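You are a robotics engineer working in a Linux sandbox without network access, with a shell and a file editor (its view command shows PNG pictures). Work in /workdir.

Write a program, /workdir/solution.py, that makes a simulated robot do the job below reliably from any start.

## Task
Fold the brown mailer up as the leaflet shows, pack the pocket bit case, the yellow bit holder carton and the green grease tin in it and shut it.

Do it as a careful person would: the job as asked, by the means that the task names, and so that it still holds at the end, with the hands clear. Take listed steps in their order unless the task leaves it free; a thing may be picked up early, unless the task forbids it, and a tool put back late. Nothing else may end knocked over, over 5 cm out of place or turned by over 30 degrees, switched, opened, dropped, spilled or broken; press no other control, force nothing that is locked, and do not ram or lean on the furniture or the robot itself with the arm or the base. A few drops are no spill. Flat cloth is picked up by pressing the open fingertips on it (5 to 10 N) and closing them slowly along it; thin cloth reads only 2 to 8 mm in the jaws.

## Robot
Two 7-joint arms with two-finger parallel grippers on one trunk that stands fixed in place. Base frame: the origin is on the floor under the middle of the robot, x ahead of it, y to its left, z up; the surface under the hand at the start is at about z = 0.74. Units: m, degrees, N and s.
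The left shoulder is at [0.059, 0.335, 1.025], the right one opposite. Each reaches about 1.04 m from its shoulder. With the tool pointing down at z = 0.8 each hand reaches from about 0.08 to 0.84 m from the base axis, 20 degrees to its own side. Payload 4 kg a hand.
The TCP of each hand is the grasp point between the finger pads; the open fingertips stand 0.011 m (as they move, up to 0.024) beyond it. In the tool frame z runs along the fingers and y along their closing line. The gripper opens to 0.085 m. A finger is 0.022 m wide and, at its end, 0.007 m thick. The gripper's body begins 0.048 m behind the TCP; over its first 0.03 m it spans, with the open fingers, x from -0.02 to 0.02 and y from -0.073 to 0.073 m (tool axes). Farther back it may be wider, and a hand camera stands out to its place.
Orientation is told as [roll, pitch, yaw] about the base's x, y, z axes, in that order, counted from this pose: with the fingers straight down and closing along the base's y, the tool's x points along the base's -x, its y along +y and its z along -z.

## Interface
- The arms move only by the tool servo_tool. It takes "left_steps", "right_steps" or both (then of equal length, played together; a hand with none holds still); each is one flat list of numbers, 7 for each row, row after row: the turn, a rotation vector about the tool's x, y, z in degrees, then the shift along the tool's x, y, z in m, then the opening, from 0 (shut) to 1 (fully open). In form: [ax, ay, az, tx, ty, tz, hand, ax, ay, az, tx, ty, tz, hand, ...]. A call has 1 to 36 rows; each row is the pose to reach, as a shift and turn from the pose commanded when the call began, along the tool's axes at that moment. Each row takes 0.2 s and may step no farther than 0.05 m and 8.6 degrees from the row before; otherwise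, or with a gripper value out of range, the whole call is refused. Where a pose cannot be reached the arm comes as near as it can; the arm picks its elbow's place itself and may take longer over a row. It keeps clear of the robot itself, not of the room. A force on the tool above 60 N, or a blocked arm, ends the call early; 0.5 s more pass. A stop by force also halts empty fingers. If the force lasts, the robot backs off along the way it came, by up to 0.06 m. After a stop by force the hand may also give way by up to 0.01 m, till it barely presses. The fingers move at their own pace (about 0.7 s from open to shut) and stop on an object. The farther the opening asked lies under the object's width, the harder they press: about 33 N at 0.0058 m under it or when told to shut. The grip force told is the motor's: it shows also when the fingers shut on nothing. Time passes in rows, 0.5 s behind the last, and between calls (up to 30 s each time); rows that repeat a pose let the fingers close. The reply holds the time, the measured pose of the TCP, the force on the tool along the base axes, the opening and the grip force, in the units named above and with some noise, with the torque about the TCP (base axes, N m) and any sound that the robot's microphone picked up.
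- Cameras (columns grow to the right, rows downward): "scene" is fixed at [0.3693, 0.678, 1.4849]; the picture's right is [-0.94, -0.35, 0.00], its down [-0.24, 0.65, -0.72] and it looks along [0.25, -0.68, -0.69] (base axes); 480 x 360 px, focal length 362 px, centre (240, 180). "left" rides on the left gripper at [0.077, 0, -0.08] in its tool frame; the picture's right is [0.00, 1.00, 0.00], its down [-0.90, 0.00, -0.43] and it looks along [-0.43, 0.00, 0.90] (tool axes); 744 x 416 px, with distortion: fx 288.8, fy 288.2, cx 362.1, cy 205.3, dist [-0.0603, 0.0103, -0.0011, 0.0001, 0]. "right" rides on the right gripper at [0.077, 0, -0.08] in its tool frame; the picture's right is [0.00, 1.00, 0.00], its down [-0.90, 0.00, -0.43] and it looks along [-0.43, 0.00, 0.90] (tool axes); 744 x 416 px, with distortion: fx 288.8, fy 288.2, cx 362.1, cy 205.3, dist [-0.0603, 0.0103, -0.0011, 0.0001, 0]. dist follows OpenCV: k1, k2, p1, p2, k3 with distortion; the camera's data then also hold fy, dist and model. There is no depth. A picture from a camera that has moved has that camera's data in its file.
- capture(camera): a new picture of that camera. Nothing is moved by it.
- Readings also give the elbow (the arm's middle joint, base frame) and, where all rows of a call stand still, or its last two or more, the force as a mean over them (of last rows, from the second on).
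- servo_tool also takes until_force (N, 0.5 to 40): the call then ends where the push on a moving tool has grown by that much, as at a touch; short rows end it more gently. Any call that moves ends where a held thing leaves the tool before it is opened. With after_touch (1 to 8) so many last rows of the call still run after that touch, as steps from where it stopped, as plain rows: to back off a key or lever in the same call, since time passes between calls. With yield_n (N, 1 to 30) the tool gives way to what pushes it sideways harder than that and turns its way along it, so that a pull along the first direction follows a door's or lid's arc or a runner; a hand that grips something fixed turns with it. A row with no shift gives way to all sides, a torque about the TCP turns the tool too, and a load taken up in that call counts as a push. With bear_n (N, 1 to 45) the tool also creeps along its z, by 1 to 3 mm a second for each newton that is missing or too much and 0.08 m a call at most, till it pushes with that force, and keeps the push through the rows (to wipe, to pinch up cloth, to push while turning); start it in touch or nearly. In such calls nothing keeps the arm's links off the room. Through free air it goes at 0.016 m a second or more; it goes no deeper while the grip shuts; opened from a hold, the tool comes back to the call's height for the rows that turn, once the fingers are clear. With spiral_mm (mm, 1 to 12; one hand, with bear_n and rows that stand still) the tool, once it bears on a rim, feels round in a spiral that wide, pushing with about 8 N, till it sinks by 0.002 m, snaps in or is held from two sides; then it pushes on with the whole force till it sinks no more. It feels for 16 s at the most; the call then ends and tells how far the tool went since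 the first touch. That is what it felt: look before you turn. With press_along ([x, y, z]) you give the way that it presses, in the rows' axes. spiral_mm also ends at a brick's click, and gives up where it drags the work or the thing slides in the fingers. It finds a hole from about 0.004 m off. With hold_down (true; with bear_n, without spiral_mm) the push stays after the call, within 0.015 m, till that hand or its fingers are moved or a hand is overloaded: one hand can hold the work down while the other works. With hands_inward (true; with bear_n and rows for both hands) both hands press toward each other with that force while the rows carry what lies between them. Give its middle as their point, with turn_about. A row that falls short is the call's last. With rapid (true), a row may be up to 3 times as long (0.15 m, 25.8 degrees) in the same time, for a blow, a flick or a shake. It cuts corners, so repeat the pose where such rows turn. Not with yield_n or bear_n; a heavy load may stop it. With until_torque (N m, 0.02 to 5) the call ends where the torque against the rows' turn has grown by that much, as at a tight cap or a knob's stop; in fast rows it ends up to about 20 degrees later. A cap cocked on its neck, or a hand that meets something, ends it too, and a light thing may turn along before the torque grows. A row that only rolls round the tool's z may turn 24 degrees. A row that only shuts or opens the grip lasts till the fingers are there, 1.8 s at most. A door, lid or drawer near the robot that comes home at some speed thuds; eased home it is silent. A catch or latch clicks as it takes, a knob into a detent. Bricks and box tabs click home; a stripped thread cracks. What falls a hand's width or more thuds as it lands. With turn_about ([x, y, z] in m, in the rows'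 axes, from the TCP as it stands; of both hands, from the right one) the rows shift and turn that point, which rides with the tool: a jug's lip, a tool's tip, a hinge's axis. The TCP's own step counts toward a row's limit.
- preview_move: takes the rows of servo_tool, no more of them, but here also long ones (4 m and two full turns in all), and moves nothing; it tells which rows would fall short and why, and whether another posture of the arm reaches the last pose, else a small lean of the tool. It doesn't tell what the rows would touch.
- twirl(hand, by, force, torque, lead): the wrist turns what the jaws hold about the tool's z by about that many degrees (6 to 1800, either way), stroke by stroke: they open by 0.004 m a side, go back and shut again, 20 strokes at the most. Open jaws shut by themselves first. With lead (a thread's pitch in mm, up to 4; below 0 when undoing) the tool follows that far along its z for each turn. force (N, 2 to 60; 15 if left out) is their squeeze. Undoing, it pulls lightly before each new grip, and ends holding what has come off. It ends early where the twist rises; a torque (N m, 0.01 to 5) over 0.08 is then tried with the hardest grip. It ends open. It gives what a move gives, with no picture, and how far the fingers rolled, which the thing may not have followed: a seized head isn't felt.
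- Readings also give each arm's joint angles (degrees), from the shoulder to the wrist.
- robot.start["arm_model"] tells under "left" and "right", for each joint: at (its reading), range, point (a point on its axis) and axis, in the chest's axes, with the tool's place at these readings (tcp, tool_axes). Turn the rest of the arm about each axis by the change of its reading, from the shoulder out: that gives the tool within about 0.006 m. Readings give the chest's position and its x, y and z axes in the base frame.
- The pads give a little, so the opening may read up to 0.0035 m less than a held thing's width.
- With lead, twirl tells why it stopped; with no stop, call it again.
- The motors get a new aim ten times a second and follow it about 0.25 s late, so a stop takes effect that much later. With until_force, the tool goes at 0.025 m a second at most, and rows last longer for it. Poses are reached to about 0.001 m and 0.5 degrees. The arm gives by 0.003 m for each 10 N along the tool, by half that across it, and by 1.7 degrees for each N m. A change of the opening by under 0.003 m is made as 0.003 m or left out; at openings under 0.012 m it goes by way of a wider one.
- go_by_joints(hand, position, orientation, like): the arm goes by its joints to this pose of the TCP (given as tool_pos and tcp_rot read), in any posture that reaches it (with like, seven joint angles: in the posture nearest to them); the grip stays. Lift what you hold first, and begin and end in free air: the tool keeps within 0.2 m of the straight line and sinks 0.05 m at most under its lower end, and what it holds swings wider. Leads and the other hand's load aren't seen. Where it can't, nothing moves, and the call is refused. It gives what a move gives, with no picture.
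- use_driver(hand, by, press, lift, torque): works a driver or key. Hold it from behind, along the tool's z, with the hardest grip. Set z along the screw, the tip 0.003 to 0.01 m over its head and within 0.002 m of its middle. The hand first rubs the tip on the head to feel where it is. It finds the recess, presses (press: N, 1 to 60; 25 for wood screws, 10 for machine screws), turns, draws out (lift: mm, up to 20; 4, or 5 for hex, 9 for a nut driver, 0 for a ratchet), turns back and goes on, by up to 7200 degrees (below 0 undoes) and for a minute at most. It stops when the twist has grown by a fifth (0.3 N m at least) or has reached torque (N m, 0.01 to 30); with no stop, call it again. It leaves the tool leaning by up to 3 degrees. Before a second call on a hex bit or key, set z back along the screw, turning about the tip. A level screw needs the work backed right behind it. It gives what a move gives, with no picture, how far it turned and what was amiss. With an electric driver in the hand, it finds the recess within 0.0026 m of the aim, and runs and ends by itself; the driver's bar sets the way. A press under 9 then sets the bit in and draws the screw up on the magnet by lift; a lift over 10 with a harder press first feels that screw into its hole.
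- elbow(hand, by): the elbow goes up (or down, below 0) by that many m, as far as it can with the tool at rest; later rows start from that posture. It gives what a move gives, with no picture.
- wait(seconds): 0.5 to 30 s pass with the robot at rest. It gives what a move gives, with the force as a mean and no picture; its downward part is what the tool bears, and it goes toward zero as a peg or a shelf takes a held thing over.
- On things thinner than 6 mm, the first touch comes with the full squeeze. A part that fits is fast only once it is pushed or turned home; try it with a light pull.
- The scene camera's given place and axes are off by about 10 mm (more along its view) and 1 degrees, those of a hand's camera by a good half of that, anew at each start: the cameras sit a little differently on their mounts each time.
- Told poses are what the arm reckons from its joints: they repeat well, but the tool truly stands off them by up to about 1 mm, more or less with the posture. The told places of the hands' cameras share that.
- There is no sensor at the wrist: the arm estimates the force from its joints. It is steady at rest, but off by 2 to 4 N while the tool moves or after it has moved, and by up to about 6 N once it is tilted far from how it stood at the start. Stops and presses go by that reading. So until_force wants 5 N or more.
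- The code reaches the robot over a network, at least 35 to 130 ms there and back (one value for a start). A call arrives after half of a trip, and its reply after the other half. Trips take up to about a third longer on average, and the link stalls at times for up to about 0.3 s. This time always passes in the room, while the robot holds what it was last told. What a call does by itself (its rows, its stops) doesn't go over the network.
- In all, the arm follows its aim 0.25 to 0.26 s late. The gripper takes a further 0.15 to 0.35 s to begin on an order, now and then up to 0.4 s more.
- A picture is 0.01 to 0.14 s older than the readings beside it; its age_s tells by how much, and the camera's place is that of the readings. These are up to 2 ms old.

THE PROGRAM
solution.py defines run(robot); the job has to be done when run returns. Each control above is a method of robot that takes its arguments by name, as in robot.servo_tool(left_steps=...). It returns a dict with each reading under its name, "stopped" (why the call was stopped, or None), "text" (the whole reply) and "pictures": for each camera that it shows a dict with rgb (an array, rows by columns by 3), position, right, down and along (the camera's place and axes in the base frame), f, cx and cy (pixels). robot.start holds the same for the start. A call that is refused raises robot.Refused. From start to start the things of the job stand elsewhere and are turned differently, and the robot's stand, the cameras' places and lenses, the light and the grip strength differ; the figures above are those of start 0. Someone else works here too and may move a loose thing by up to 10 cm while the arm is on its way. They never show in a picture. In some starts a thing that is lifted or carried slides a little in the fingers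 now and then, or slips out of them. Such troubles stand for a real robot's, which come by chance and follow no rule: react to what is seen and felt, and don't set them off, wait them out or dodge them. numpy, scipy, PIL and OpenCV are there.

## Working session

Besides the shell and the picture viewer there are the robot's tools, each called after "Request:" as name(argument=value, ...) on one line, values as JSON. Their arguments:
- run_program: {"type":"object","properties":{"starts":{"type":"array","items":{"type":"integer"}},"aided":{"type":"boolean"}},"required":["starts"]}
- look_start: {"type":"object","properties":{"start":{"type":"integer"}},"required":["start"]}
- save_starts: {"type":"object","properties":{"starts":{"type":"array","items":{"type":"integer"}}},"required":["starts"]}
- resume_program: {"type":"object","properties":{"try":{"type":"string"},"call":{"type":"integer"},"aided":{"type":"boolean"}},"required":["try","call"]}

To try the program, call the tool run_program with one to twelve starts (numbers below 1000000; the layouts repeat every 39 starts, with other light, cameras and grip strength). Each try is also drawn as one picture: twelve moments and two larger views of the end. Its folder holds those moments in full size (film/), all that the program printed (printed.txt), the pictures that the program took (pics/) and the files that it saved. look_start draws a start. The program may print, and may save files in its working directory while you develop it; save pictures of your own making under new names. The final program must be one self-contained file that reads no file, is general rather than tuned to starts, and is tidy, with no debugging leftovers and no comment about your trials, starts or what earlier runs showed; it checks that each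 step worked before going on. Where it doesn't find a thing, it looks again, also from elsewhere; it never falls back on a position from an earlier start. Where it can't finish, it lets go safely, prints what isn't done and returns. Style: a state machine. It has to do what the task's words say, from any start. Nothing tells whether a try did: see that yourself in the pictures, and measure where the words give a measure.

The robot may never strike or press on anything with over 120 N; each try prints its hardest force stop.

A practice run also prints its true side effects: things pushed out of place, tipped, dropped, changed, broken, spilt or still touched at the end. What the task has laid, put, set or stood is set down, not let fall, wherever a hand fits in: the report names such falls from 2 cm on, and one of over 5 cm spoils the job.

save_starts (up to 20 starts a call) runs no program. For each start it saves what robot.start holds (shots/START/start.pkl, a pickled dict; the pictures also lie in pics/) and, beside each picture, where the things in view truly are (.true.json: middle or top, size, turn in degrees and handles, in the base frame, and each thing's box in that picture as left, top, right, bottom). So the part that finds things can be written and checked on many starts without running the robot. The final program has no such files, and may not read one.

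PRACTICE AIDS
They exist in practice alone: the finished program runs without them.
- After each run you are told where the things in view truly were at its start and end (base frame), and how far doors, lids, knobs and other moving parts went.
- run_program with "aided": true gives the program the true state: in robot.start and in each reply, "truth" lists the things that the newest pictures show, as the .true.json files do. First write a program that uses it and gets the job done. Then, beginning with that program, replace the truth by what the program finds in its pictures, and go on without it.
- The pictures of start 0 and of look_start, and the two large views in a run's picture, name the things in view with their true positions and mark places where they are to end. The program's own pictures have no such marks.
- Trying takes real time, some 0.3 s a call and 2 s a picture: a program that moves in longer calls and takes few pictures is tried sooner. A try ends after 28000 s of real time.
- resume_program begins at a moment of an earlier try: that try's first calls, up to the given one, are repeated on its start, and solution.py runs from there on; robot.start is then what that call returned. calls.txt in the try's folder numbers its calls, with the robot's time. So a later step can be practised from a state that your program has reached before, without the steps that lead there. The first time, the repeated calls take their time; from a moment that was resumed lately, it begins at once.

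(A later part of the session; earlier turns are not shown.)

```bash
cd /workdir; wc -l dev/src/*.py dev/devjob.py; cat dev/mk.sh
```

```text
  170 dev/src/10_motion.py
  108 dev/src/20_shapes.py
  228 dev/src/30_vision.py
   84 dev/src/40_poses.py
  558 dev/src/50_job.py
    5 dev/src/60_run.py
  107 dev/devjob.py
 1260 total
#!/bin/bash
# usage: dev/mk.sh [extra python lines]   (development build)
cd /workdir; cat dev/src/[1-5]*.py dev/devjob.py > solution.py; for l in "$@"; do echo "$l" >> solution.py; done; python3 -m py_compile solution.py && wc -l solution.py
```

```bash
cd /workdir; cat dev/src/10_motion.py dev/src/20_shapes.py
```

```text
import itertools
import re
from contextlib import suppress

import cv2
import numpy as np
from scipy.spatial.transform import Rotation

LEFT, RIGHT = -1, 1
NAME = {LEFT: "left", RIGHT: "right"}
TABLE = 740.0
CARD = 2.8
OPEN = 85.0
POSTURE = [-36, 19, -38, 99, 12, 67, 130]
DOWN = np.diag([-1.0, 1.0, -1.0])


class Trouble(Exception):
    """A step did not work."""


def vec(*values):
    return np.array(values, float)


def rot(axis, degrees):
    return Rotation.from_euler(axis, degrees, degrees=True).as_matrix()


def sin(degrees):
    return np.sin(np.radians(degrees))


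def cos(degrees):
    return np.cos(np.radians(degrees))


def wrap(degrees):
    return (degrees + 180) % 360 - 180


def tip_depth(gap):
    """How far the fingertips stand beyond the TCP at this opening."""
    return 24.3 - 57.15 * (1 - np.sqrt(1 - (gap / 114.3 - 0.0924) ** 2))


class Frame:
    """A frame on the table: X to the right, Y away from the robot, z up."""

    def __init__(self, x, y, yaw):
        self.x, self.y, self.yaw = x, y, yaw
        self.origin, self.axes = vec(x, y, TABLE), rot("z", yaw)

    def point(self, *local):
        return self.origin + self.axes @ vec(*local)

    def local(self, point):
        return (np.asarray(point) - self.origin) @ self.axes

    def pose(self, side, at, gap, out=0, back=0, turn=0, swing=0, spot=(0, 0)):
        """Hand pose with its fingertips at a point whose X counts toward the hand's own side.

        The upright hand has its camera toward the front. It is turned (camera inward at 90),
        leant outward, leant back and swung about the vertical, in that order. The spot
        (toward the camera, along the closing line toward the hand's own side) picks the
        point of the fingertips that is placed."""
        axes = (self.axes @ rot("z", side * swing) @ rot("x", -back) @ rot("y", side * out)
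                @ rot("z", 90 - side * turn) @ DOWN)
        tip = vec(spot[0], -side * spot[1], tip_depth(gap))
        return self.point(side * at[0], at[1], at[2]) - axes @ tip, axes, gap


class Arms:
    """Moves both hands through poses (TCP, tool axes, opening) given in the base frame."""

    def __init__(self, robot):
        self.robot, self.reply = robot, robot.start
        self.aim, self.clicks = {}, 0
        for side in NAME:
            gap = self.gap(side)
            self.aim[side] = (*self.measured(side), 0.0 if gap < 4 else min(gap, OPEN))

    def measured(self, side):
        name = NAME[side]
        return 1000 * vec(*self.reply[name + "_tool_pos"]), rot("xyz", self.reply[name + "_tcp_rot"]) @ DOWN

    def gap(self, side):
        return 1000 * self.reply[NAME[side] + "_width"]

    def gripping(self, side):
        return self.reply[NAME[side] + "_finger_force"] > 2

    def sync(self, side):
        self.aim[side] = (*self.measured(side), self.aim[side][2])

    def rows(self, side, poses, step):
        rows, (p0, r0, g0) = [], self.aim[side]
        for p1, r1, g1 in poses:
            turn = Rotation.from_matrix(r0.T @ r1).as_rotvec()
            count = int(np.ceil(max(np.linalg.norm(p1 - p0) / step, np.degrees(np.linalg.norm(turn)) / 8.3, 1) - 1e-6))
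            for part in np.arange(1, count + 1) / count:
                rows.append((p0 + part * (p1 - p0), r0 @ Rotation.from_rotvec(part * turn).as_matrix(), g0 + part * (g1 - g0)))
            p0, r0, g0 = p1, r1, g1
        return rows

    def play(self, paths, step=45.0, carrying=False, **options):
        """Runs the paths of one or both hands together, no farther than step in a row."""
        rows = {side: self.rows(side, poses, step) for side, poses in paths.items()}
        count = max(map(len, rows.values()))
        rows = {side: (path + path[-1:] * count)[:count] for side, path in rows.items()}
        for first in range(0, count, 36):
            steps = {}
            for side, path in rows.items():
                p0, r0, _ = self.aim[side]
                steps[NAME[side] + "_steps"] = [
                    round(float(value), 6) for p, r, gap in path[first:first + 36]
                    for value in (*Rotation.from_matrix(r0.T @ r).as_rotvec(degrees=True), *(p - p0) @ r0 / 1000, gap / OPEN)]
            self.reply = self.robot.servo_tool(**steps, **options)
            lines = self.reply["text"].split("\n")
            self.clicks += any("heard" in line and "click" in line for line in lines)
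            ended = self.reply["stopped"] or next((line for line in lines if "out of reach" in line), None)
            for side, path in rows.items():
                self.aim[side] = path[first:first + 36][-1]
                if ended or "bear_n" in options:
                    self.sync(side)
            if ended and "held thing" in ended and not carrying:
                done = first + int((re.findall(r"row (\d+)", ended) or [1])[0]) - 1
                return self.play({side: path[min(done, count - 1):] for side, path in rows.items()}, step, **options)
            if ended:
                raise Trouble(ended)

    def go(self, side, *poses, step=45.0, **options):
        self.play({side: poses}, step, **options)

    def arc(self, side, pose, first, last, by=6):
        """Follows a pose that depends on an angle."""
        self.go(side, *map(pose, np.linspace(first, last, int(abs(last - first) / by) + 2)))

    def jump(self, side, pose):
        """Goes to a pose by the joints, into the posture from which all the folds can be reached."""
        position, axes, _ = pose
        self.reply = self.robot.go_by_joints(hand=NAME[side], position=(position / 1000).tolist(), like=POSTURE,
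                                             orientation=Rotation.from_matrix(axes @ DOWN).as_euler("xyz", degrees=True).tolist())
        self.sync(side)
        self.go(side, pose)

    def shifted(self, side, shift, gap=None):
        p, r, now = self.aim[side]
        return p + shift, r, now if gap is None else gap

    def grip(self, side, gap):
        self.go(side, self.shifted(side, 0, gap))

    def bear(self, side, poses, force, **options):
        """Runs a path while the hand presses down."""
        self.go(side, *poses, step=12, bear_n=force, press_along=[float(value) for value in -self.aim[side][1][2]], **options)

    def press(self, side, force):
        """Presses down and keeps pressing while the other hand works."""
        self.bear(side, [self.aim[side]] * 6, force, hold_down=True)

    def withdraw(self, side, shift):
        """Takes a hand that may be pressing into free air."""
        self.go(side, self.shifted(side, vec(*shift)), step=25)
        self.sync(side)

    def wait(self, seconds):
        self.reply = self.robot.wait(seconds=seconds)


def slab(outline, low, high):
    return vec(*[(x, y, z) for z in (low, high) for x, y in outline])


def mirrored(half):
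    return [*half, *[(-x, y) for x, y in half]]


def rounded(x, y, radius):
    """The corner at (x, y) of an outline round the origin, rounded off."""
    return [(x - np.sign(x) * radius * (1 - cos(a)), y - np.sign(y) * radius * (1 - sin(a))) for a in range(0, 91, 18)]


class Body:
    """A thing made of convex parts on hinges, and what is believed of its place and angles.

    A part is (name, parent, direction from the hinge, the hinge's distance, corners)."""

    def __init__(self, name, paint, parts):
        self.name, self.paint = name, paint
        names = [part[0] for part in parts]
        self.keys = ["x", "y", "z", "yaw", "pitch", "roll"] + names[1:]
        self.values = np.zeros(len(self.keys))
        self.corners = [part[4] for part in parts]
        self.size = np.linalg.norm(np.concatenate(self.corners)[:, :2], axis=1).max()
        self.parents = [None] + [names.index(part[1]) for part in parts[1:]]
        outward = vec(*[(*part[2], 0) for part in parts])
        self.pivots = outward * vec(*[part[3] for part in parts])[:, None] + (0, 0, CARD / 2)
        self.hinges = np.cross(outward, (0, 0, 1))
        self.moved_by = np.zeros((len(parts), len(self.keys)))
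        self.moved_by[:, :6] = 1
        for index, parent in enumerate(self.parents[1:], 1):
            self.moved_by[index] = self.moved_by[parent]
            self.moved_by[index, 5 + index] = 1

    def __getitem__(self, key):
        return self.values[self.keys.index(key)]

    def __setitem__(self, key, value):
        self.values[self.keys.index(key)] = value

    @property
    def frame(self):
        return Frame(self["x"], self["y"], self["yaw"])

    def parts(self):
        return self.placed(self.values)[0]

    def placed(self, values):
        """The parts' corners, and for each value how a point p moves with it: shift + turn x p."""
        axes = Rotation.from_euler("ZYX", values[3:6], degrees=True).as_matrix()
        frames = [(axes, values[:3] + (0, 0, TABLE))]
        turns, centres = [vec(0, 0, 0)] * 3 + [vec(0, 0, 1), axes[:, 1], axes[:, 0]], [frames[0][1]] * 6
        folds = Rotation.from_rotvec(self.hinges * np.radians(np.r_[0, values[6:]])[:, None]).as_matrix()
        for parent, fold, pivot, hinge in zip(self.parents[1:], folds[1:], self.pivots[1:], self.hinges[1:]):
            axes, origin = frames[parent]
            frames.append((axes @ fold, origin + axes @ (pivot - fold @ pivot)))
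            turns.append(axes @ hinge)
            centres.append(origin + axes @ pivot)
        turns = np.radians(turns)
        shifts = np.cross(centres, turns) + np.eye(len(turns), 3)
        return [corners @ axes.T + origin for corners, (axes, origin) in zip(self.corners, frames)], shifts, turns


def mailer():
    """The blank, with X to the right and Y toward the lid."""
    def panel(name, parent, direction, hinge, outline):
        return name, parent, direction, hinge, slab(outline, 0, CARD)

    parts = [panel("base", None, (0, 0), 0, mirrored([(98.3, -51.5), (98.3, 51.5)])),
             panel("front", "base", (0, -1), 51.5, mirrored([(95, -51.5), (95, -109)])),
             panel("back", "base", (0, 1), 51.5, mirrored([(95, 51.5), (95, 109.8)])),
             panel("lid", "back", (0, 1), 109.8, mirrored([(87, 109.8), (87, 209.6)])),
             panel("tuck", "lid", (0, 1), 209.6, mirrored([(83, 209.6), *rounded(83, 261, 20)]))]
    ear = [(95, 54.5), (142, 54.5), (142, 91), (118, 108), (95, 108)]
    sides = [("front ear", "front", 95, [(x, -y) for x, y in ear]),
             ("back ear", "back", 95, ear),
             ("wing", "lid", 87, [(87, 112), (97, 115), (112, 122), (127, 137), (137, 155), (137, 186), (87, 203)]),
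             ("outer", "base", 98.3, [(98.3, -53), (156.3, -53), (156.3, 53), (98.3, 53)]),
             ("top", "outer", 156.3, [(156.3, -53), (163.1, -53), (163.1, 53), (156.3, 53)]),
             ("inner", "top", 163.1, [(163.1, -49), (219, -46), (219, 46), (163.1, 49)])]
    for side in NAME:
        for name, parent, hinge, outline in sides:
            parent = (parent, side) if parent in ("outer", "top") else parent
            parts.append(panel((name, side), parent, (side, 0), hinge, [(side * x, y) for x, y in outline]))
    return Body("brown mailer", "card", parts)


class Item(Body):
    """A thing to pack. Only its upper part, from paint_from on, has its colour."""

    def __init__(self, name, paint, size, radius, paint_from, squeeze, berth):
        self.length, self.width, self.height = size
        self.round, self.squeeze, self.berth = self.length == self.width, squeeze, berth
        outline = mirrored([*rounded(size[0] / 2, size[1] / 2, radius), *rounded(size[0] / 2, -size[1] / 2, radius)])
        super().__init__(name, paint, [("body", None, (0, 0), 0, slab(outline, paint_from, self.height))])

    def lay(self, level=0):
        self["z"], self["pitch"], self["roll"] = level, 0, 0


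def items():
    """In the order of packing, each with its berth: its X in the box and the height of its underside when let go."""
    return [Item("pocket bit case", "purple", (96, 48, 17), 4, 9, 4, (-28, 16)),
            Item("green grease tin", "green", (51, 51, 16), 25.5, 10, 4, (50, 17)),
            Item("yellow bit holder carton", "yellow", (110, 36, 16), 0, 0, 3, (0, 21.5))]
```

```bash
cd /workdir; cat dev/src/30_vision.py
```

```text
FOUND = 0.5


def sample(image, pixels):
    pixels = pixels.astype(np.float32)
    flat = pixels.reshape(-1, pixels.shape[-2], 2)
    return cv2.remap(image, flat[..., 0], flat[..., 1], cv2.INTER_LINEAR).reshape(pixels.shape[:-1])


def ramp(values, low, high):
    return np.clip((values - low) / (high - low), 0, 1).astype(np.float32)


def filled(paint):
    """The paint with the labels and print inside its patches painted over."""
    patches, _ = cv2.findContours(cv2.dilate((paint > 0.5).astype(np.uint8), np.ones((3, 3))), cv2.RETR_EXTERNAL, cv2.CHAIN_APPROX_SIMPLE)
    inside = np.zeros_like(paint)
    for patch in patches:
        cv2.fillConvexPoly(inside, cv2.convexHull(patch), 1)
    return np.maximum(paint, cv2.erode(inside, np.ones((7, 7))))


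class Camera:
    """What is learnt about a hand camera: the error of its mount and how the table's green looks in it."""

    def __init__(self):
        self.mount, self.green = np.zeros(6), None

    def balance(self, red, blue, light):
        """Takes the colour cast out of the log ratios of red and blue to green."""
        if self.green is None:
            table = (light > 50) & (np.abs(red - np.percentile(red[light > 50], 8)) < 0.04)
            self.green = np.median(red[table]), np.median(blue[table])
        table = (light > 50) & (np.abs(red - self.green[0]) < 0.05) & (np.abs(blue - self.green[1]) < 0.07)
        green = (np.median(red[table]), np.median(blue[table])) if table.mean() > 0.08 else self.green
        return red - green[0] - 0.14, blue - green[1] - 0.14


class View:
    """A picture without its lens distortion, sorted by colour. Colours are told against the table's green."""

    def __init__(self, picture, camera):
        self.mount = camera.mount
        self.told = 1000 * vec(*picture["position"]), vec(picture["right"], picture["down"], picture["along"])
        self.focal, self.centre = vec(picture["f"], picture["fy"]), vec(picture["cx"], picture["cy"])
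        lens = vec((self.focal[0], 0, self.centre[0]), (0, self.focal[1], self.centre[1]), (0, 0, 1))
        rgb = cv2.undistort(np.asarray(picture["rgb"], np.float32), lens, vec(*picture["dist"]))
        logs = np.log(cv2.GaussianBlur(rgb, (0, 0), 0.8) + 4)
        light = np.exp(logs[..., 1])
        red, blue = camera.balance(logs[..., 0] - logs[..., 1], logs[..., 2] - logs[..., 1], light)
        dark = (light < 48) & (np.abs(red) < 0.1) & (np.abs(blue + 0.05) < 0.15)
        dark = cv2.morphologyEx(dark.astype(np.uint8), cv2.MORPH_OPEN, np.ones((5, 5)))
        self.clear = 1 - cv2.dilate(dark, np.ones((9, 9))).astype(np.float32)
        self.table = ramp(red, -0.04, -0.1) * ramp(red, -0.25, -0.2) * ramp(np.abs(blue + 0.14), 0.14, 0.08) * self.clear
        purple, yellow = ramp(np.minimum(red, blue + 0.12), 0.03, 0.2), ramp(red - blue, 0.7, 1.1) * (red < 0.36)
        self.paints = {"card": ramp(red - blue, 0.08, 0.42) * (red - blue < 1.0) * (blue < 0), "purple": filled(purple),
                       "green": filled(ramp(red, -0.17, -0.28) * (blue < 0)), "yellow": filled(np.maximum(yellow, purple))}
        self.marks = dict(self.paints, yellow=yellow)
        self.settle()

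    def settle(self):
        """Takes the camera's place from the told one and the error of its mount."""
        position, axes = self.told
        self.position = position + self.mount[:3] @ axes
        self.axes = Rotation.from_rotvec(self.mount[3:], degrees=True).as_matrix().T @ axes

    def project(self, points):
        ahead = (points - self.position) @ self.axes.T
        return np.clip(ahead[..., :2] / np.maximum(ahead[..., 2:], 10) * self.focal + self.centre, -2000, 2000)

    def on_level(self, pixel, height):
        ray = np.r_[(pixel - self.centre) / self.focal, 1] @ self.axes
        return self.position + ray * (TABLE + height - self.position[2]) / min(ray[2], -0.05)

    def cover(self, parts):
        """The pixels that these parts cover, and each part's rim as (corners, pixels)."""
        mask, rims = np.zeros(self.clear.shape, np.uint8), []
        for corners in parts:
            pixels = self.project(corners)
            hull = cv2.convexHull(pixels.astype(np.float32), returnPoints=False)[:, 0]
            cv2.fillConvexPoly(mask, (16 * pixels[hull]).astype(np.int32), 1, shift=4)
            rims.append((corners[hull], pixels[hull]))
        return mask, rims

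    def shows(self, body):
        mask = self.cover(body.parts())[0] > 0
        return self.marks[body.paint][mask].sum() > 0.15 * mask.sum()

    def outline(self, parts, spacing):
        """Points along the outline of these parts in the picture, their outward normals and their parts."""
        mask, rims = self.cover(parts)
        start, side = (np.concatenate(each) for each in zip(*[(corners, np.roll(corners, -1, 0) - corners) for corners, _ in rims]))
        run = np.concatenate([np.roll(pixels, -1, 0) - pixels for _, pixels in rims])
        owner = np.concatenate([[index] * len(pixels) for index, (_, pixels) in enumerate(rims)])
        length = np.linalg.norm(run, axis=1) + 1e-9
        ends = np.cumsum(length)
        along = np.arange(spacing / 2, ends[-1], spacing)
        edge = np.searchsorted(ends, along)
        points = start[edge] + side[edge] * (1 - (ends[edge] - along) / length[edge])[:, None]
        normals = run[edge, ::-1] * (1, -1) / length[edge, None]
        beyond = self.project(points)[None] + normals * vec(2, 4)[:, None, None]
        free = (sample((1 - mask).astype(np.float32), beyond) > 0.5).all(0) if len(points) else np.zeros(0, bool)
        return points[free], normals[free], owner[edge][free]

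    def edges(self, paint, pixels, normals, reach):
        """How far out from these pixels the paint ends, and how sure that is (nan where hidden)."""
        steps = np.arange(-reach - 3, reach + 3.1, 0.5)
        line = pixels[:, None] + normals[:, None] * steps[:, None]
        drop = cv2.filter2D(sample(self.paints[paint], line), -1, vec([2, 3, 3, 2, 0, -2, -3, -3, -2]) / 10)
        best = 6 + np.argmax((drop * (1 - 0.3 * (steps / (reach + 3)) ** 2))[:, 6:-6], axis=1)
        rows = np.arange(len(pixels))
        before, peak, after = (drop[rows, best + k] for k in (-1, 0, 1))
        offset = steps[best] + 0.25 * np.clip((after - before) / np.maximum(2 * peak - before - after, 1e-3), -1, 1)
        clear = sample(self.clear, line) > 0.5
        sure = ramp(peak, 0.2, 0.5) * clear[rows, best]
        return offset, np.where(clear[:, len(steps) // 2] | (sure > 0), sure, np.nan)


def search(body, view, span, turn):
    """Moves the body over the table, within a span and a turn, to where its outline matches best."""
    step = np.clip(body.size / 30, 3, 7)
    line = np.arange(-round(span / step), round(span / step) + 1) * step
    shifts = np.stack(np.meshgrid(line, line, 0), -1).reshape(-1, 1, 3)
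    paint = cv2.GaussianBlur(view.paints[body.paint], (0, 0), step / 3)
    best, count = (-1, body.values), int(np.radians(turn) * body.size / step / 2)
    for yaw in np.linspace(-turn, turn, 2 * count + 1) * (count > 0):
        values = body.values + yaw * np.eye(len(body.keys))[3]
        points, normals, _ = view.outline(body.placed(values)[0], 1.6 * step)
        if len(points) > 8:
            pixels, across = view.project(points + shifts), normals * step * 0.6
            scores = (sample(paint, pixels - across) - sample(paint, pixels + across)).sum(1) / (len(points) + 5)
            values[:3] += shifts[scores.argmax(), 0]
            best = max(best, (scores.max(), values), key=lambda each: each[0])
    body.values = best[1]


def scan(body, view, hinge, angles):
    """Sets a hinge to the angle that explains the picture best; a tie keeps the present angle."""
    paint = view.paints[body.paint]
    gain, now, scores = (2 * paint - 1) * np.maximum(view.clear, paint), body[hinge], []
    for angle in (now, *angles):
        body[hinge] = angle
        mask, _ = view.cover(body.parts())
        scores.append((float(gain[mask > 0].sum()) - 3 * abs(angle - now), angle))
    body[hinge] = max(scores)[1]


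def refine(body, views, spreads, reaches=(9, 6, 4, 3, 2), mounts=()):
    """Fits the values named in spreads, and these camera mounts, to the body's outline.

    Tells which share of the outline in sight then lies on an edge of the body's paint."""
    unknowns = [body.values, *mounts]
    spread = np.r_[[spreads.get(key, 1e-3) for key in body.keys], ([8] * 3 + [1] * 3) * len(mounts)]
    prior = np.r_[body.values, np.zeros(6 * len(mounts))]
    for reach in reaches:
        matrix, pull = np.diag(spread ** -2.0), (prior - np.concatenate(unknowns)) / spread ** 2
        parts, shifts, turns = body.placed(body.values)
        matches = []
        for view in views:
            points, normals, owners = view.outline(parts, 3)
            if not len(points):
                continue
            offset, sure = view.edges(body.paint, view.project(points), normals, reach)
            matches.extend(((sure > 0.5) & (np.abs(offset) < 1.8))[~np.isnan(sure)])
            ahead = (points - view.position) @ view.axes.T
            slope = normals * view.focal / ahead[:, 2:]
            slope = np.c_[slope, -(slope * ahead[:, :2]).sum(1) / ahead[:, 2]]
            way = slope @ view.axes
            rates = [(way @ shifts.T + np.cross(points, way) @ turns.T) * body.moved_by[owners]]
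            rates += [-np.c_[slope, np.radians(np.cross(ahead, slope))] * (mount is view.mount) for mount in mounts]
            rates, weight = np.hstack(rates), 0.3 * np.nan_to_num(sure) / (1 + (2.5 * offset / reach) ** 2) ** 2
            matrix += rates.T @ (rates * weight[:, None])
            pull += rates.T @ (weight * offset)
        change = np.split(np.linalg.solve(matrix, pull), len(body.values) + 6 * np.arange(len(mounts)))
        for unknown, part in zip(unknowns, change):
            unknown += part
        for view in views:
            view.settle()
    return sum(matches) / (len(matches) + 5)


def spot(body, view, turn):
    """Looks for a body on the green table at every patch of its colour; tells how well the best one fits."""
    marks = cv2.morphologyEx((view.marks[body.paint] > 0.6).astype(np.uint8), cv2.MORPH_CLOSE, np.ones((5, 5)))
    _, _, stats, centres = cv2.connectedComponentsWithStats(marks)
    ring = (body.size + 12) * vec(*[(cos(angle), sin(angle), 0) for angle in range(0, 360, 10)])
    start, best = body.values.copy(), (0, body.values)
    for patch in [index for index in 1 + np.argsort(-stats[1:, 4]) if stats[index, 4] > 25][:12]:
        point = view.on_level(centres[patch], start[2] + body.corners[0][:, 2].max())
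        area = stats[patch, 4] * (np.linalg.norm(point - view.position) / view.focal[0]) ** 2
        around = sample(np.maximum(view.table, view.paints["card"]), view.project(point + ring)).mean()
        if area > 0.12 * body.size ** 2 and around > (0.3 if isinstance(body, Item) else 0.1):
            body.values = np.r_[point[:2], start[2:]]
            search(body, view, max(0.4 * body.size, 42), turn)
            fit = refine(body, [view], {"x": 20, "y": 20, "z": 2, "yaw": 10})
            best = max(best, (fit, body.values), key=lambda each: each[0])
    body.values = best[1] if best[0] > FOUND else start
    body["z"] = start[2]
    return best[0]


class Table:
    """A map of the places where bare table has been seen."""
    CELL = 2

    def __init__(self):
        self.cells = np.stack(np.meshgrid(np.arange(200, 1000, self.CELL), np.arange(-650, 650, self.CELL), TABLE), -1)[:, :, 0]
        self.bare = np.zeros(self.cells.shape[:2], np.uint8)

    def add(self, view):
        seen = sample(view.table, view.project(self.cells)) * ((self.cells - view.position) @ view.axes[2] > 50)
        self.bare |= cv2.morphologyEx((seen > 0.5).astype(np.uint8), cv2.MORPH_OPEN, np.ones((5, 5)))

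    def front_edge(self):
        """The x of the table's edge; the green is made out from a little way in."""
        rows = (np.abs(self.cells[:, 0, 1]) < 300) & self.bare.any(1)
        return np.percentile(self.cells[0, self.bare[rows].argmax(1), 0], 30) - 6

    def covered(self, parts):
        mask = np.zeros_like(self.bare)
        for corners in parts:
            cv2.fillConvexPoly(mask, cv2.convexHull(np.int32((corners - self.cells[0, 0])[:, :2] / self.CELL + 0.5)), 1)
        return mask

    def distance(self, mask):
        return self.CELL * cv2.distanceTransform((mask == 0).astype(np.uint8), cv2.DIST_L2, 5)
```

```bash
cd /workdir; cat dev/src/40_poses.py; sed -n 1,250p dev/src/50_job.py
```

```text
def upright(point, yaw, gap):
    return point + vec(0, 0, tip_depth(gap)), rot("z", yaw) @ DOWN, gap


def parked(side):
    return upright(vec(450, -side * 380, TABLE + 230), -side * 45, 40)


def lookout(box, side):
    """Beside the mailer, clear of it and of the other hand, with all of it in the picture."""
    return Frame(box.x, box.y, -90).pose(side, (215, -45, 185), 40, out=40, turn=50)


def under_lid(box, angle, x=58):
    """The left fingers under the tuck flap, with the back wall at this angle."""
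    depth = 11 * abs(cos(angle)) + 13 * abs(sin(angle)) + 1.4
    at = x, 51.5 + 178 * cos(angle) + depth * sin(angle), 1.4 + 178 * sin(angle) - depth * cos(angle)
    return box.pose(LEFT, at, 0, out=72, turn=90, swing=np.interp(angle, [70, 140], [0, 25]))


def under_front(box, angle):
    """The left fingers as a ramp under the edge of the front wall."""
    along, outside = vec(-cos(angle), sin(angle)), vec(-sin(angle), -cos(angle))
    overlap = np.interp(angle, [0, 35], [28, 12]) * (vec(-sin(30), cos(30)) if angle < 60 else along)
    return box.pose(LEFT, (65, *(vec(-51.5, 1.4) + 57.5 * along + 1.4 * outside - overlap)), 0, back=-30, spot=(-11, 0))


def behind_ear(box, side, end, angle):
    """Shut fingers on the outside of an ear; the end is 1 at the back wall and -1 at the front."""
    depth = 1.4 + 11 * abs(cos(angle)) + 4 * abs(sin(angle))
    x, inward = 95 + 36 * cos(angle) + depth * sin(angle), 36 * sin(angle) - depth * cos(angle)
    y = 53.6 - inward if end > 0 else inward - 51.5
    return box.pose(side, (x, y, 19), 0, out=45, swing=np.interp(angle, [90, 150], [0, -15]) * (end > 0))


def beside_wall(box, side, x, z, out=46, gap=0):
    """The outer fingertip at a side wall, with the closing line across it."""
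    return box.pose(side, (x, -14, z), gap, out=out, spot=(0, gap / 2))


def on_front(box, side, gap, away=0):
    return box.pose(side, (35 + away / 2, -51.8, 21.4 + away), gap, out=35, back=-1, turn=90)


def on_lid(box, side, angle, gap, away=0):
    radius = 105 + away / 2
    return box.pose(side, (76 + 0.87 * away, 51.5 + radius * cos(angle), 1.4 + radius * sin(angle)), gap, out=60, back=90 - angle, turn=90)


def on_side(box, side, gap, away=0):
    return box.pose(side, (94.9, -5 - away * sin(30), 30 + away * cos(30)), gap, back=-30)


def on_tuck(box, side, angle, gap, away=0):
    radius = 27 + 0.17 * away
    return box.pose(side, (52 + away, 53 - radius * sin(angle), 159.5 + radius * cos(angle)), gap, out=80, back=-angle, turn=270)


def at_wing(box, side, x, y, gap):
    """The front fingertip at this distance behind the upright lid, level with the wing's tip."""
    return box.pose(side, (x, 52.5 + y, 113), gap, out=80, turn=90, spot=(0, gap / 2))


def behind_wing(box, side, angle):
    depth = np.interp(angle, [0, 60, 110], [13, 7, 2])
    return at_wing(box, side, 87 + 35 * cos(angle) + depth * sin(angle), depth * cos(angle) - 35 * sin(angle),
                   np.interp(angle, [30, 80, 110, 145], [0, 45, 45, 34]))


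def astride_tuck(box, side, angle, tuck=112):
    """One finger on the lid and one on the tuck flap, which keeps the flap bent in while the lid comes down."""
    back = np.interp(angle, [0, 20, 62, 90], [0, 0, -27, -15])
    corner = vec(52.5 - 99.8 * sin(angle), 59.7 + 99.8 * cos(angle))
    tip = corner + 30 * vec(-sin(angle + tuck), cos(angle + tuck)) + 1.4 * vec(cos(angle + tuck), sin(angle + tuck))
    outside = vec(cos(angle), sin(angle))
    gap = (1.4 - (tip - corner) @ outside) / (vec(cos(back), -sin(back)) @ outside)
    return box.pose(side, (40, *tip), gap, back=back, turn=90, spot=(0, gap / 2))


def over_lid(box, side, angle, back=0):
    at = 40, 52.5 - 72 * sin(angle) + 1.4 * cos(angle), 59.7 + 72 * cos(angle) + 1.4 * sin(angle)
    return box.pose(side, at, 55, back=back, turn=90, spot=(0, -27.5))


REACH = 728
GRIP_DEPTH = 9
LOCKED = {"outer": 89.5, "top": 92.5, "inner": 87, "front ear": 89.4, "back ear": 89.4}


def require(condition, complaint):
    if not condition:
        raise Trouble(complaint)


class Load:
    """An item in a hand, and the poses by which it has come."""

    def __init__(self, side, item, hand):
        self.side, self.item, self.hand, self.trail = side, item, hand, []

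    def follow(self, hand):
        """Moves the item's believed pose along with the hand."""
        (p0, r0), (p1, r1), values = self.hand, hand, self.item.values
        values[:3] = p1 + r1 @ r0.T @ (values[:3] + (0, 0, TABLE) - p0) - (0, 0, TABLE)
        values[3:] = (Rotation.from_matrix(r1 @ r0.T) * Rotation.from_euler("ZYX", values[3:], degrees=True)).as_euler("ZYX", degrees=True)
        self.hand = hand


class Job:
    """The state machine. Each state does one step, checks it and names the next state."""

    def __init__(self, robot):
        self.robot, self.arms = robot, Arms(robot)
        self.cameras, self.table = {side: Camera() for side in NAME}, Table()
        self.box, self.items = mailer(), items()
        self.slack = {hinge: 2.0 for hinge in self.box.keys[6:]}
        self.unsure, self.holds, self.locked, self.packed = {}, {}, [], []
        self.edge = self.load = None

    # Looking

    def look(self, side):
        return View(self.robot.capture(camera=NAME[side])["pictures"][NAME[side]], self.cameras[side])

    def see(self, side):
        """Measures the mailer from where the hand stands, and first of all the hinges that have been worked on."""
        view, box = self.look(side), self.box
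        for hinge, angle in self.unsure.items():
            box[hinge] = angle
        start = box.values.copy()
        for span, turn in ((14, 4), (126, 35), (126, 180)):
            box.values = start.copy()
            search(box, view, span, turn)
            for hinge in self.unsure:
                scan(box, view, hinge, range(-40, 131, 4))
            if refine(box, [view], {"x": 10, "y": 10, "yaw": 5, **self.slack, **dict.fromkeys(self.unsure, 10)}) > FOUND:
                self.unsure = {}
                return box.frame
        box.values = start
        raise Trouble("the mailer is not where it was, or not in the shape it should have")

    def inspect(self, side):
        self.arms.go(side, lookout(self.box.frame, side))
        return self.see(side)

    def overviews(self):
        """Pictures of the table from ever new places."""
        for x, y, yaw in ((520, 330, 10), (640, 200, 90), (480, 120, 10), (640, 400, 170), (400, 330, 90)):
            for side in (RIGHT, LEFT):
                self.arms.go(side, parked(side), upright(vec(x, -side * y, TABLE + 250), -side * yaw, 40))
                yield self.look(side)
                self.arms.go(side, upright(vec(450, -side * 380, TABLE + 230), -side * 80, 40), parked(side))

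    def find(self, body, views):
        """Finds a body in the first of these pictures that shows it, or else looks about for it."""
        turn = 180 if body is self.box else 0 if body.round else 90
        require(any(spot(body, view, turn) > FOUND for view in itertools.chain(views, self.overviews())), f"the {body.name} is not to be seen")

    # Holding

    def hold(self, side, part):
        """Has this hand, and no other, hold the mailer down by its front wall, its lid or its side wall."""
        arms = self.arms
        if self.holds.get(side) != part:
            if part == "lid":
                self.hold(-side, "front")
            else:
                self.release(-side)
            self.release(side)
            box = self.inspect(side)
            if part == "lid":
                angle = min(self.box["back"], 85)
                arms.go(side, box.pose(side, (200, 20, 190), 70, out=45, turn=45), on_lid(box, side, angle, 70, 90), on_lid(box, side, angle, 70))
                arms.go(side, *[on_lid(box, side, angle, 0)] * 4)
                arms.arc(side, lambda angle: on_lid(box, side, angle, 0), angle, 91)
                self.box["back"] = 90
            else:
                grip = on_front if part == "front" else on_side
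                arms.go(side, grip(box, side, 40, 90), grip(box, side, 40))
                arms.go(side, *[grip(box, side, 0)] * 4)
            self.holds[side] = part
            arms.press(side, 8 if part == "lid" else 10)
            require(1 < arms.gap(side) < 13, f"the fingers have missed the mailer's {part}")
        self.release(-side)

    def release(self, side):
        if self.holds.pop(side, None):
            self.arms.grip(side, 40)
            self.arms.withdraw(side, -110 * self.arms.aim[side][1][:, 2])
            self.arms.go(side, lookout(self.box.frame, side))

    def drag(self, x, near, far):
        """Slides the mailer with both hands till it is square to the table's edge, at most near before or far beyond x."""
        arms = self.arms
        for _ in range(12):
            box, askew = self.box.frame, wrap(-90 - self.box["yaw"])
            if -near < box.x - x < far and abs(box.y) < 12 and abs(askew) < 3:
                return
            turn = np.clip(askew, -60, 60)
            by_flaps = abs(askew) < 40 and box.x - 185 * abs(sin(askew)) > self.edge + 10
            ahead, apart, slant = (15, 185, -turn) if by_flaps else (40, 100, -turn / 2)
            middle = box.point(0, ahead, 0)
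            way = (vec(x + ahead, 0, TABLE) - middle) * (turn == askew)
            back = np.interp(middle[0], [500, 700], [0, -22])

            def pressing(side, part, z):
                point = middle + part * way + rot("z", slant + part * turn) @ (0, -side * apart, 0)
                return Frame(*point[:2], -90).pose(side, (0, 0, z), 0, out=10, back=back, turn=10)

            arms.play({side: [pressing(side, 0, z) for z in (160, 30)] for side in NAME})
            arms.play({side: [pressing(side, 0, 8)] for side in NAME}, step=12)
            arms.play({side: [arms.aim[side]] * 3 for side in NAME}, bear_n=13)
            beyond = 1.05 + 1 / (np.linalg.norm(way) + abs(turn))
            arms.play({side: [arms.shifted(side, pressing(side, part, 0)[0] - pressing(side, 0, 0)[0])
                              for part in np.linspace(0, beyond, 2 + int(abs(turn) / 12))[1:]] for side in NAME}, step=12, bear_n=13)
            arms.play({side: [arms.shifted(side, vec(0, 0, 110))] for side in NAME}, step=25)
            self.box["yaw"] += turn
            self.box.values[:2] = (middle + way - rot("z", self.box["yaw"]) @ (0, ahead, 0))[:2]
            for side in NAME:
                arms.sync(side)
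            arms.play({side: [lookout(self.box.frame, side)] for side in NAME})
            self.see(RIGHT)
        raise Trouble("the mailer does not slide into place")

    def slide(self, x):
        """Slides the mailer along with the right hand, which presses on its floor, and lets it go."""
        self.arms.bear(RIGHT, [self.arms.shifted(RIGHT, vec(x - self.box["x"], 0, 0))], 15)
        self.box["x"] += 0.92 * (x - self.box["x"])
        self.arms.withdraw(RIGHT, (0, 0, 90))

    def workplace(self):
        return max(505, self.edge + 90)

    # Carrying

    def grasp(self, item):
        """The hand, its frame and its outward lean for taking an item across its width."""
        side = LEFT if item["y"] > 0 else RIGHT
        shoulder = vec(59, -side * 335, 1025)
        toward = shoulder - item.frame.origin
        inward = np.degrees(np.arctan2(side * toward[1], side * toward[0]))
        for lean in range(0, 49, 6):
            middle = (inward + 270) % 360 - 270 if lean else -90
            yaw = middle if item.round else middle + (item["yaw"] - middle + 90) % 180 - 90
            frame = Frame(item["x"], item["y"], yaw)
            position, axes, _ = frame.pose(side, (0, 0, 70), OPEN, out=lean, back=-4, turn=90)
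            if np.linalg.norm(position - 309.5 * axes[:, 2] - shoulder) < REACH:
                return side, frame, lean
        raise Trouble(f"the {item.name} lies out of reach")

    def pick(self, item):
        """Comes down on an item once two pictures show it at rest, and lifts it a little; tells the hand that has it."""
        arms, side, still = self.arms, None, 0

        def over(height, gap):
            return frame.pose(side, (0, 0, item.height - GRIP_DEPTH + 6 * sin(lean) + height), gap, out=lean, back=-4, turn=90)

        for _ in range(10):
            last, (side, frame, lean) = side, self.grasp(item)
            if still == 2 and side == last:
                break
            if side != last:
                still = 0
                arms.go(-side, parked(-side))
                arms.go(side, upright(vec(min(frame.x, 650), -side * max(abs(frame.y), 250), TABLE + 170), -side * 120, OPEN))
            pose, aimed = over(25 if still else 70, OPEN), item.frame.origin
            arms.go(side, pose)
            self.find(item, [self.look(side)])
            still = still + 1 if np.linalg.norm(item.frame.origin - aimed) < 6 and np.allclose(arms.aim[side][0], pose[0]) else 0
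        else:
            raise Trouble(f"the {item.name} does not lie still")
        arms.go(side, over(20, item.width + 16), step=15)
        arms.go(side, over(0, item.width + 16), until_force=15)
        arms.go(side, *[over(0, item.width + 3)] * 2, *[over(0, item.width - item.squeeze)] * 4)
        require(arms.gripping(side), f"the fingers have missed the {item.name}")
        self.load = Load(side, item, arms.measured(side))
        self.carry(over(25, item.width - item.squeeze), step=12)
        return side

    def carry(self, *poses, step=30.0):
        """Moves the carried item and measures how it then sits in the fingers."""
        side, item = self.load.side, self.load.item
        self.load.trail += [self.arms.aim[side], *poses[:-1]]
        self.arms.go(side, *poses, step=step, carrying=True)
        self.load.follow(self.arms.measured(side))
        seen = self.measure(item, side, {"x": 4, "y": 4, "z": 0.3, "yaw": 1, "pitch": 2})
        require(seen and self.arms.gripping(side), f"the {item.name} has slipped out of the fingers")

    def measure(self, item, side, spreads):
        """Fits an item near its believed place; tells whether its colour shows there."""
        view = self.look(side)
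        refine(item, [view], spreads, reaches=(16, 10, 6, 4, 3, 2))
        return view.shows(item)

    def unload(self, gap, *retreat):
        side = self.load.side
        self.arms.go(side, *[self.arms.shifted(side, 0, gap)] * 4)
        self.load = None
        self.arms.go(side, *[self.arms.shifted(side, vec(*shift)) for shift in retreat], step=15)

    # Recovering

    def let_go(self):
        """Puts a carried item back and takes both hands into free air, the holding hand last."""
        arms = self.arms
        if self.load:
            if arms.gripping(self.load.side):
                with suppress(Trouble):
                    arms.go(self.load.side, *reversed(self.load.trail), step=12)
            self.load.follow(arms.measured(self.load.side))
            self.load.item.lay()
        for side in sorted(NAME, key=self.holds.__contains__):
            with suppress(Trouble):
                arms.grip(side, min(arms.gap(side) + 14, OPEN))
                arms.withdraw(side, -70 * arms.aim[side][1][:, 2])
            with suppress(Trouble):
                arms.withdraw(side, (0, 0, max(TABLE + 270 - arms.aim[side][0][2], 0)))
            with suppress(Trouble, self.robot.Refused):
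                arms.jump(side, parked(side))
        self.load, self.holds = None, {}

    def run(self, state):
        failures = {}
        while state:
            try:
                failures[state], state = 0, state()
            except (Trouble, self.robot.Refused) as trouble:
                print(f"{state.__name__}: {trouble}")
                self.let_go()
                failures[state] = failures.get(state, 0) + 1
                if failures[state] > 3:
                    print(f"Not done: {state.__name__.replace('_', ' ')} and the steps after it.")
                    return
                state = self.crease_side_wall if state == self.lock_side_wall else state
```

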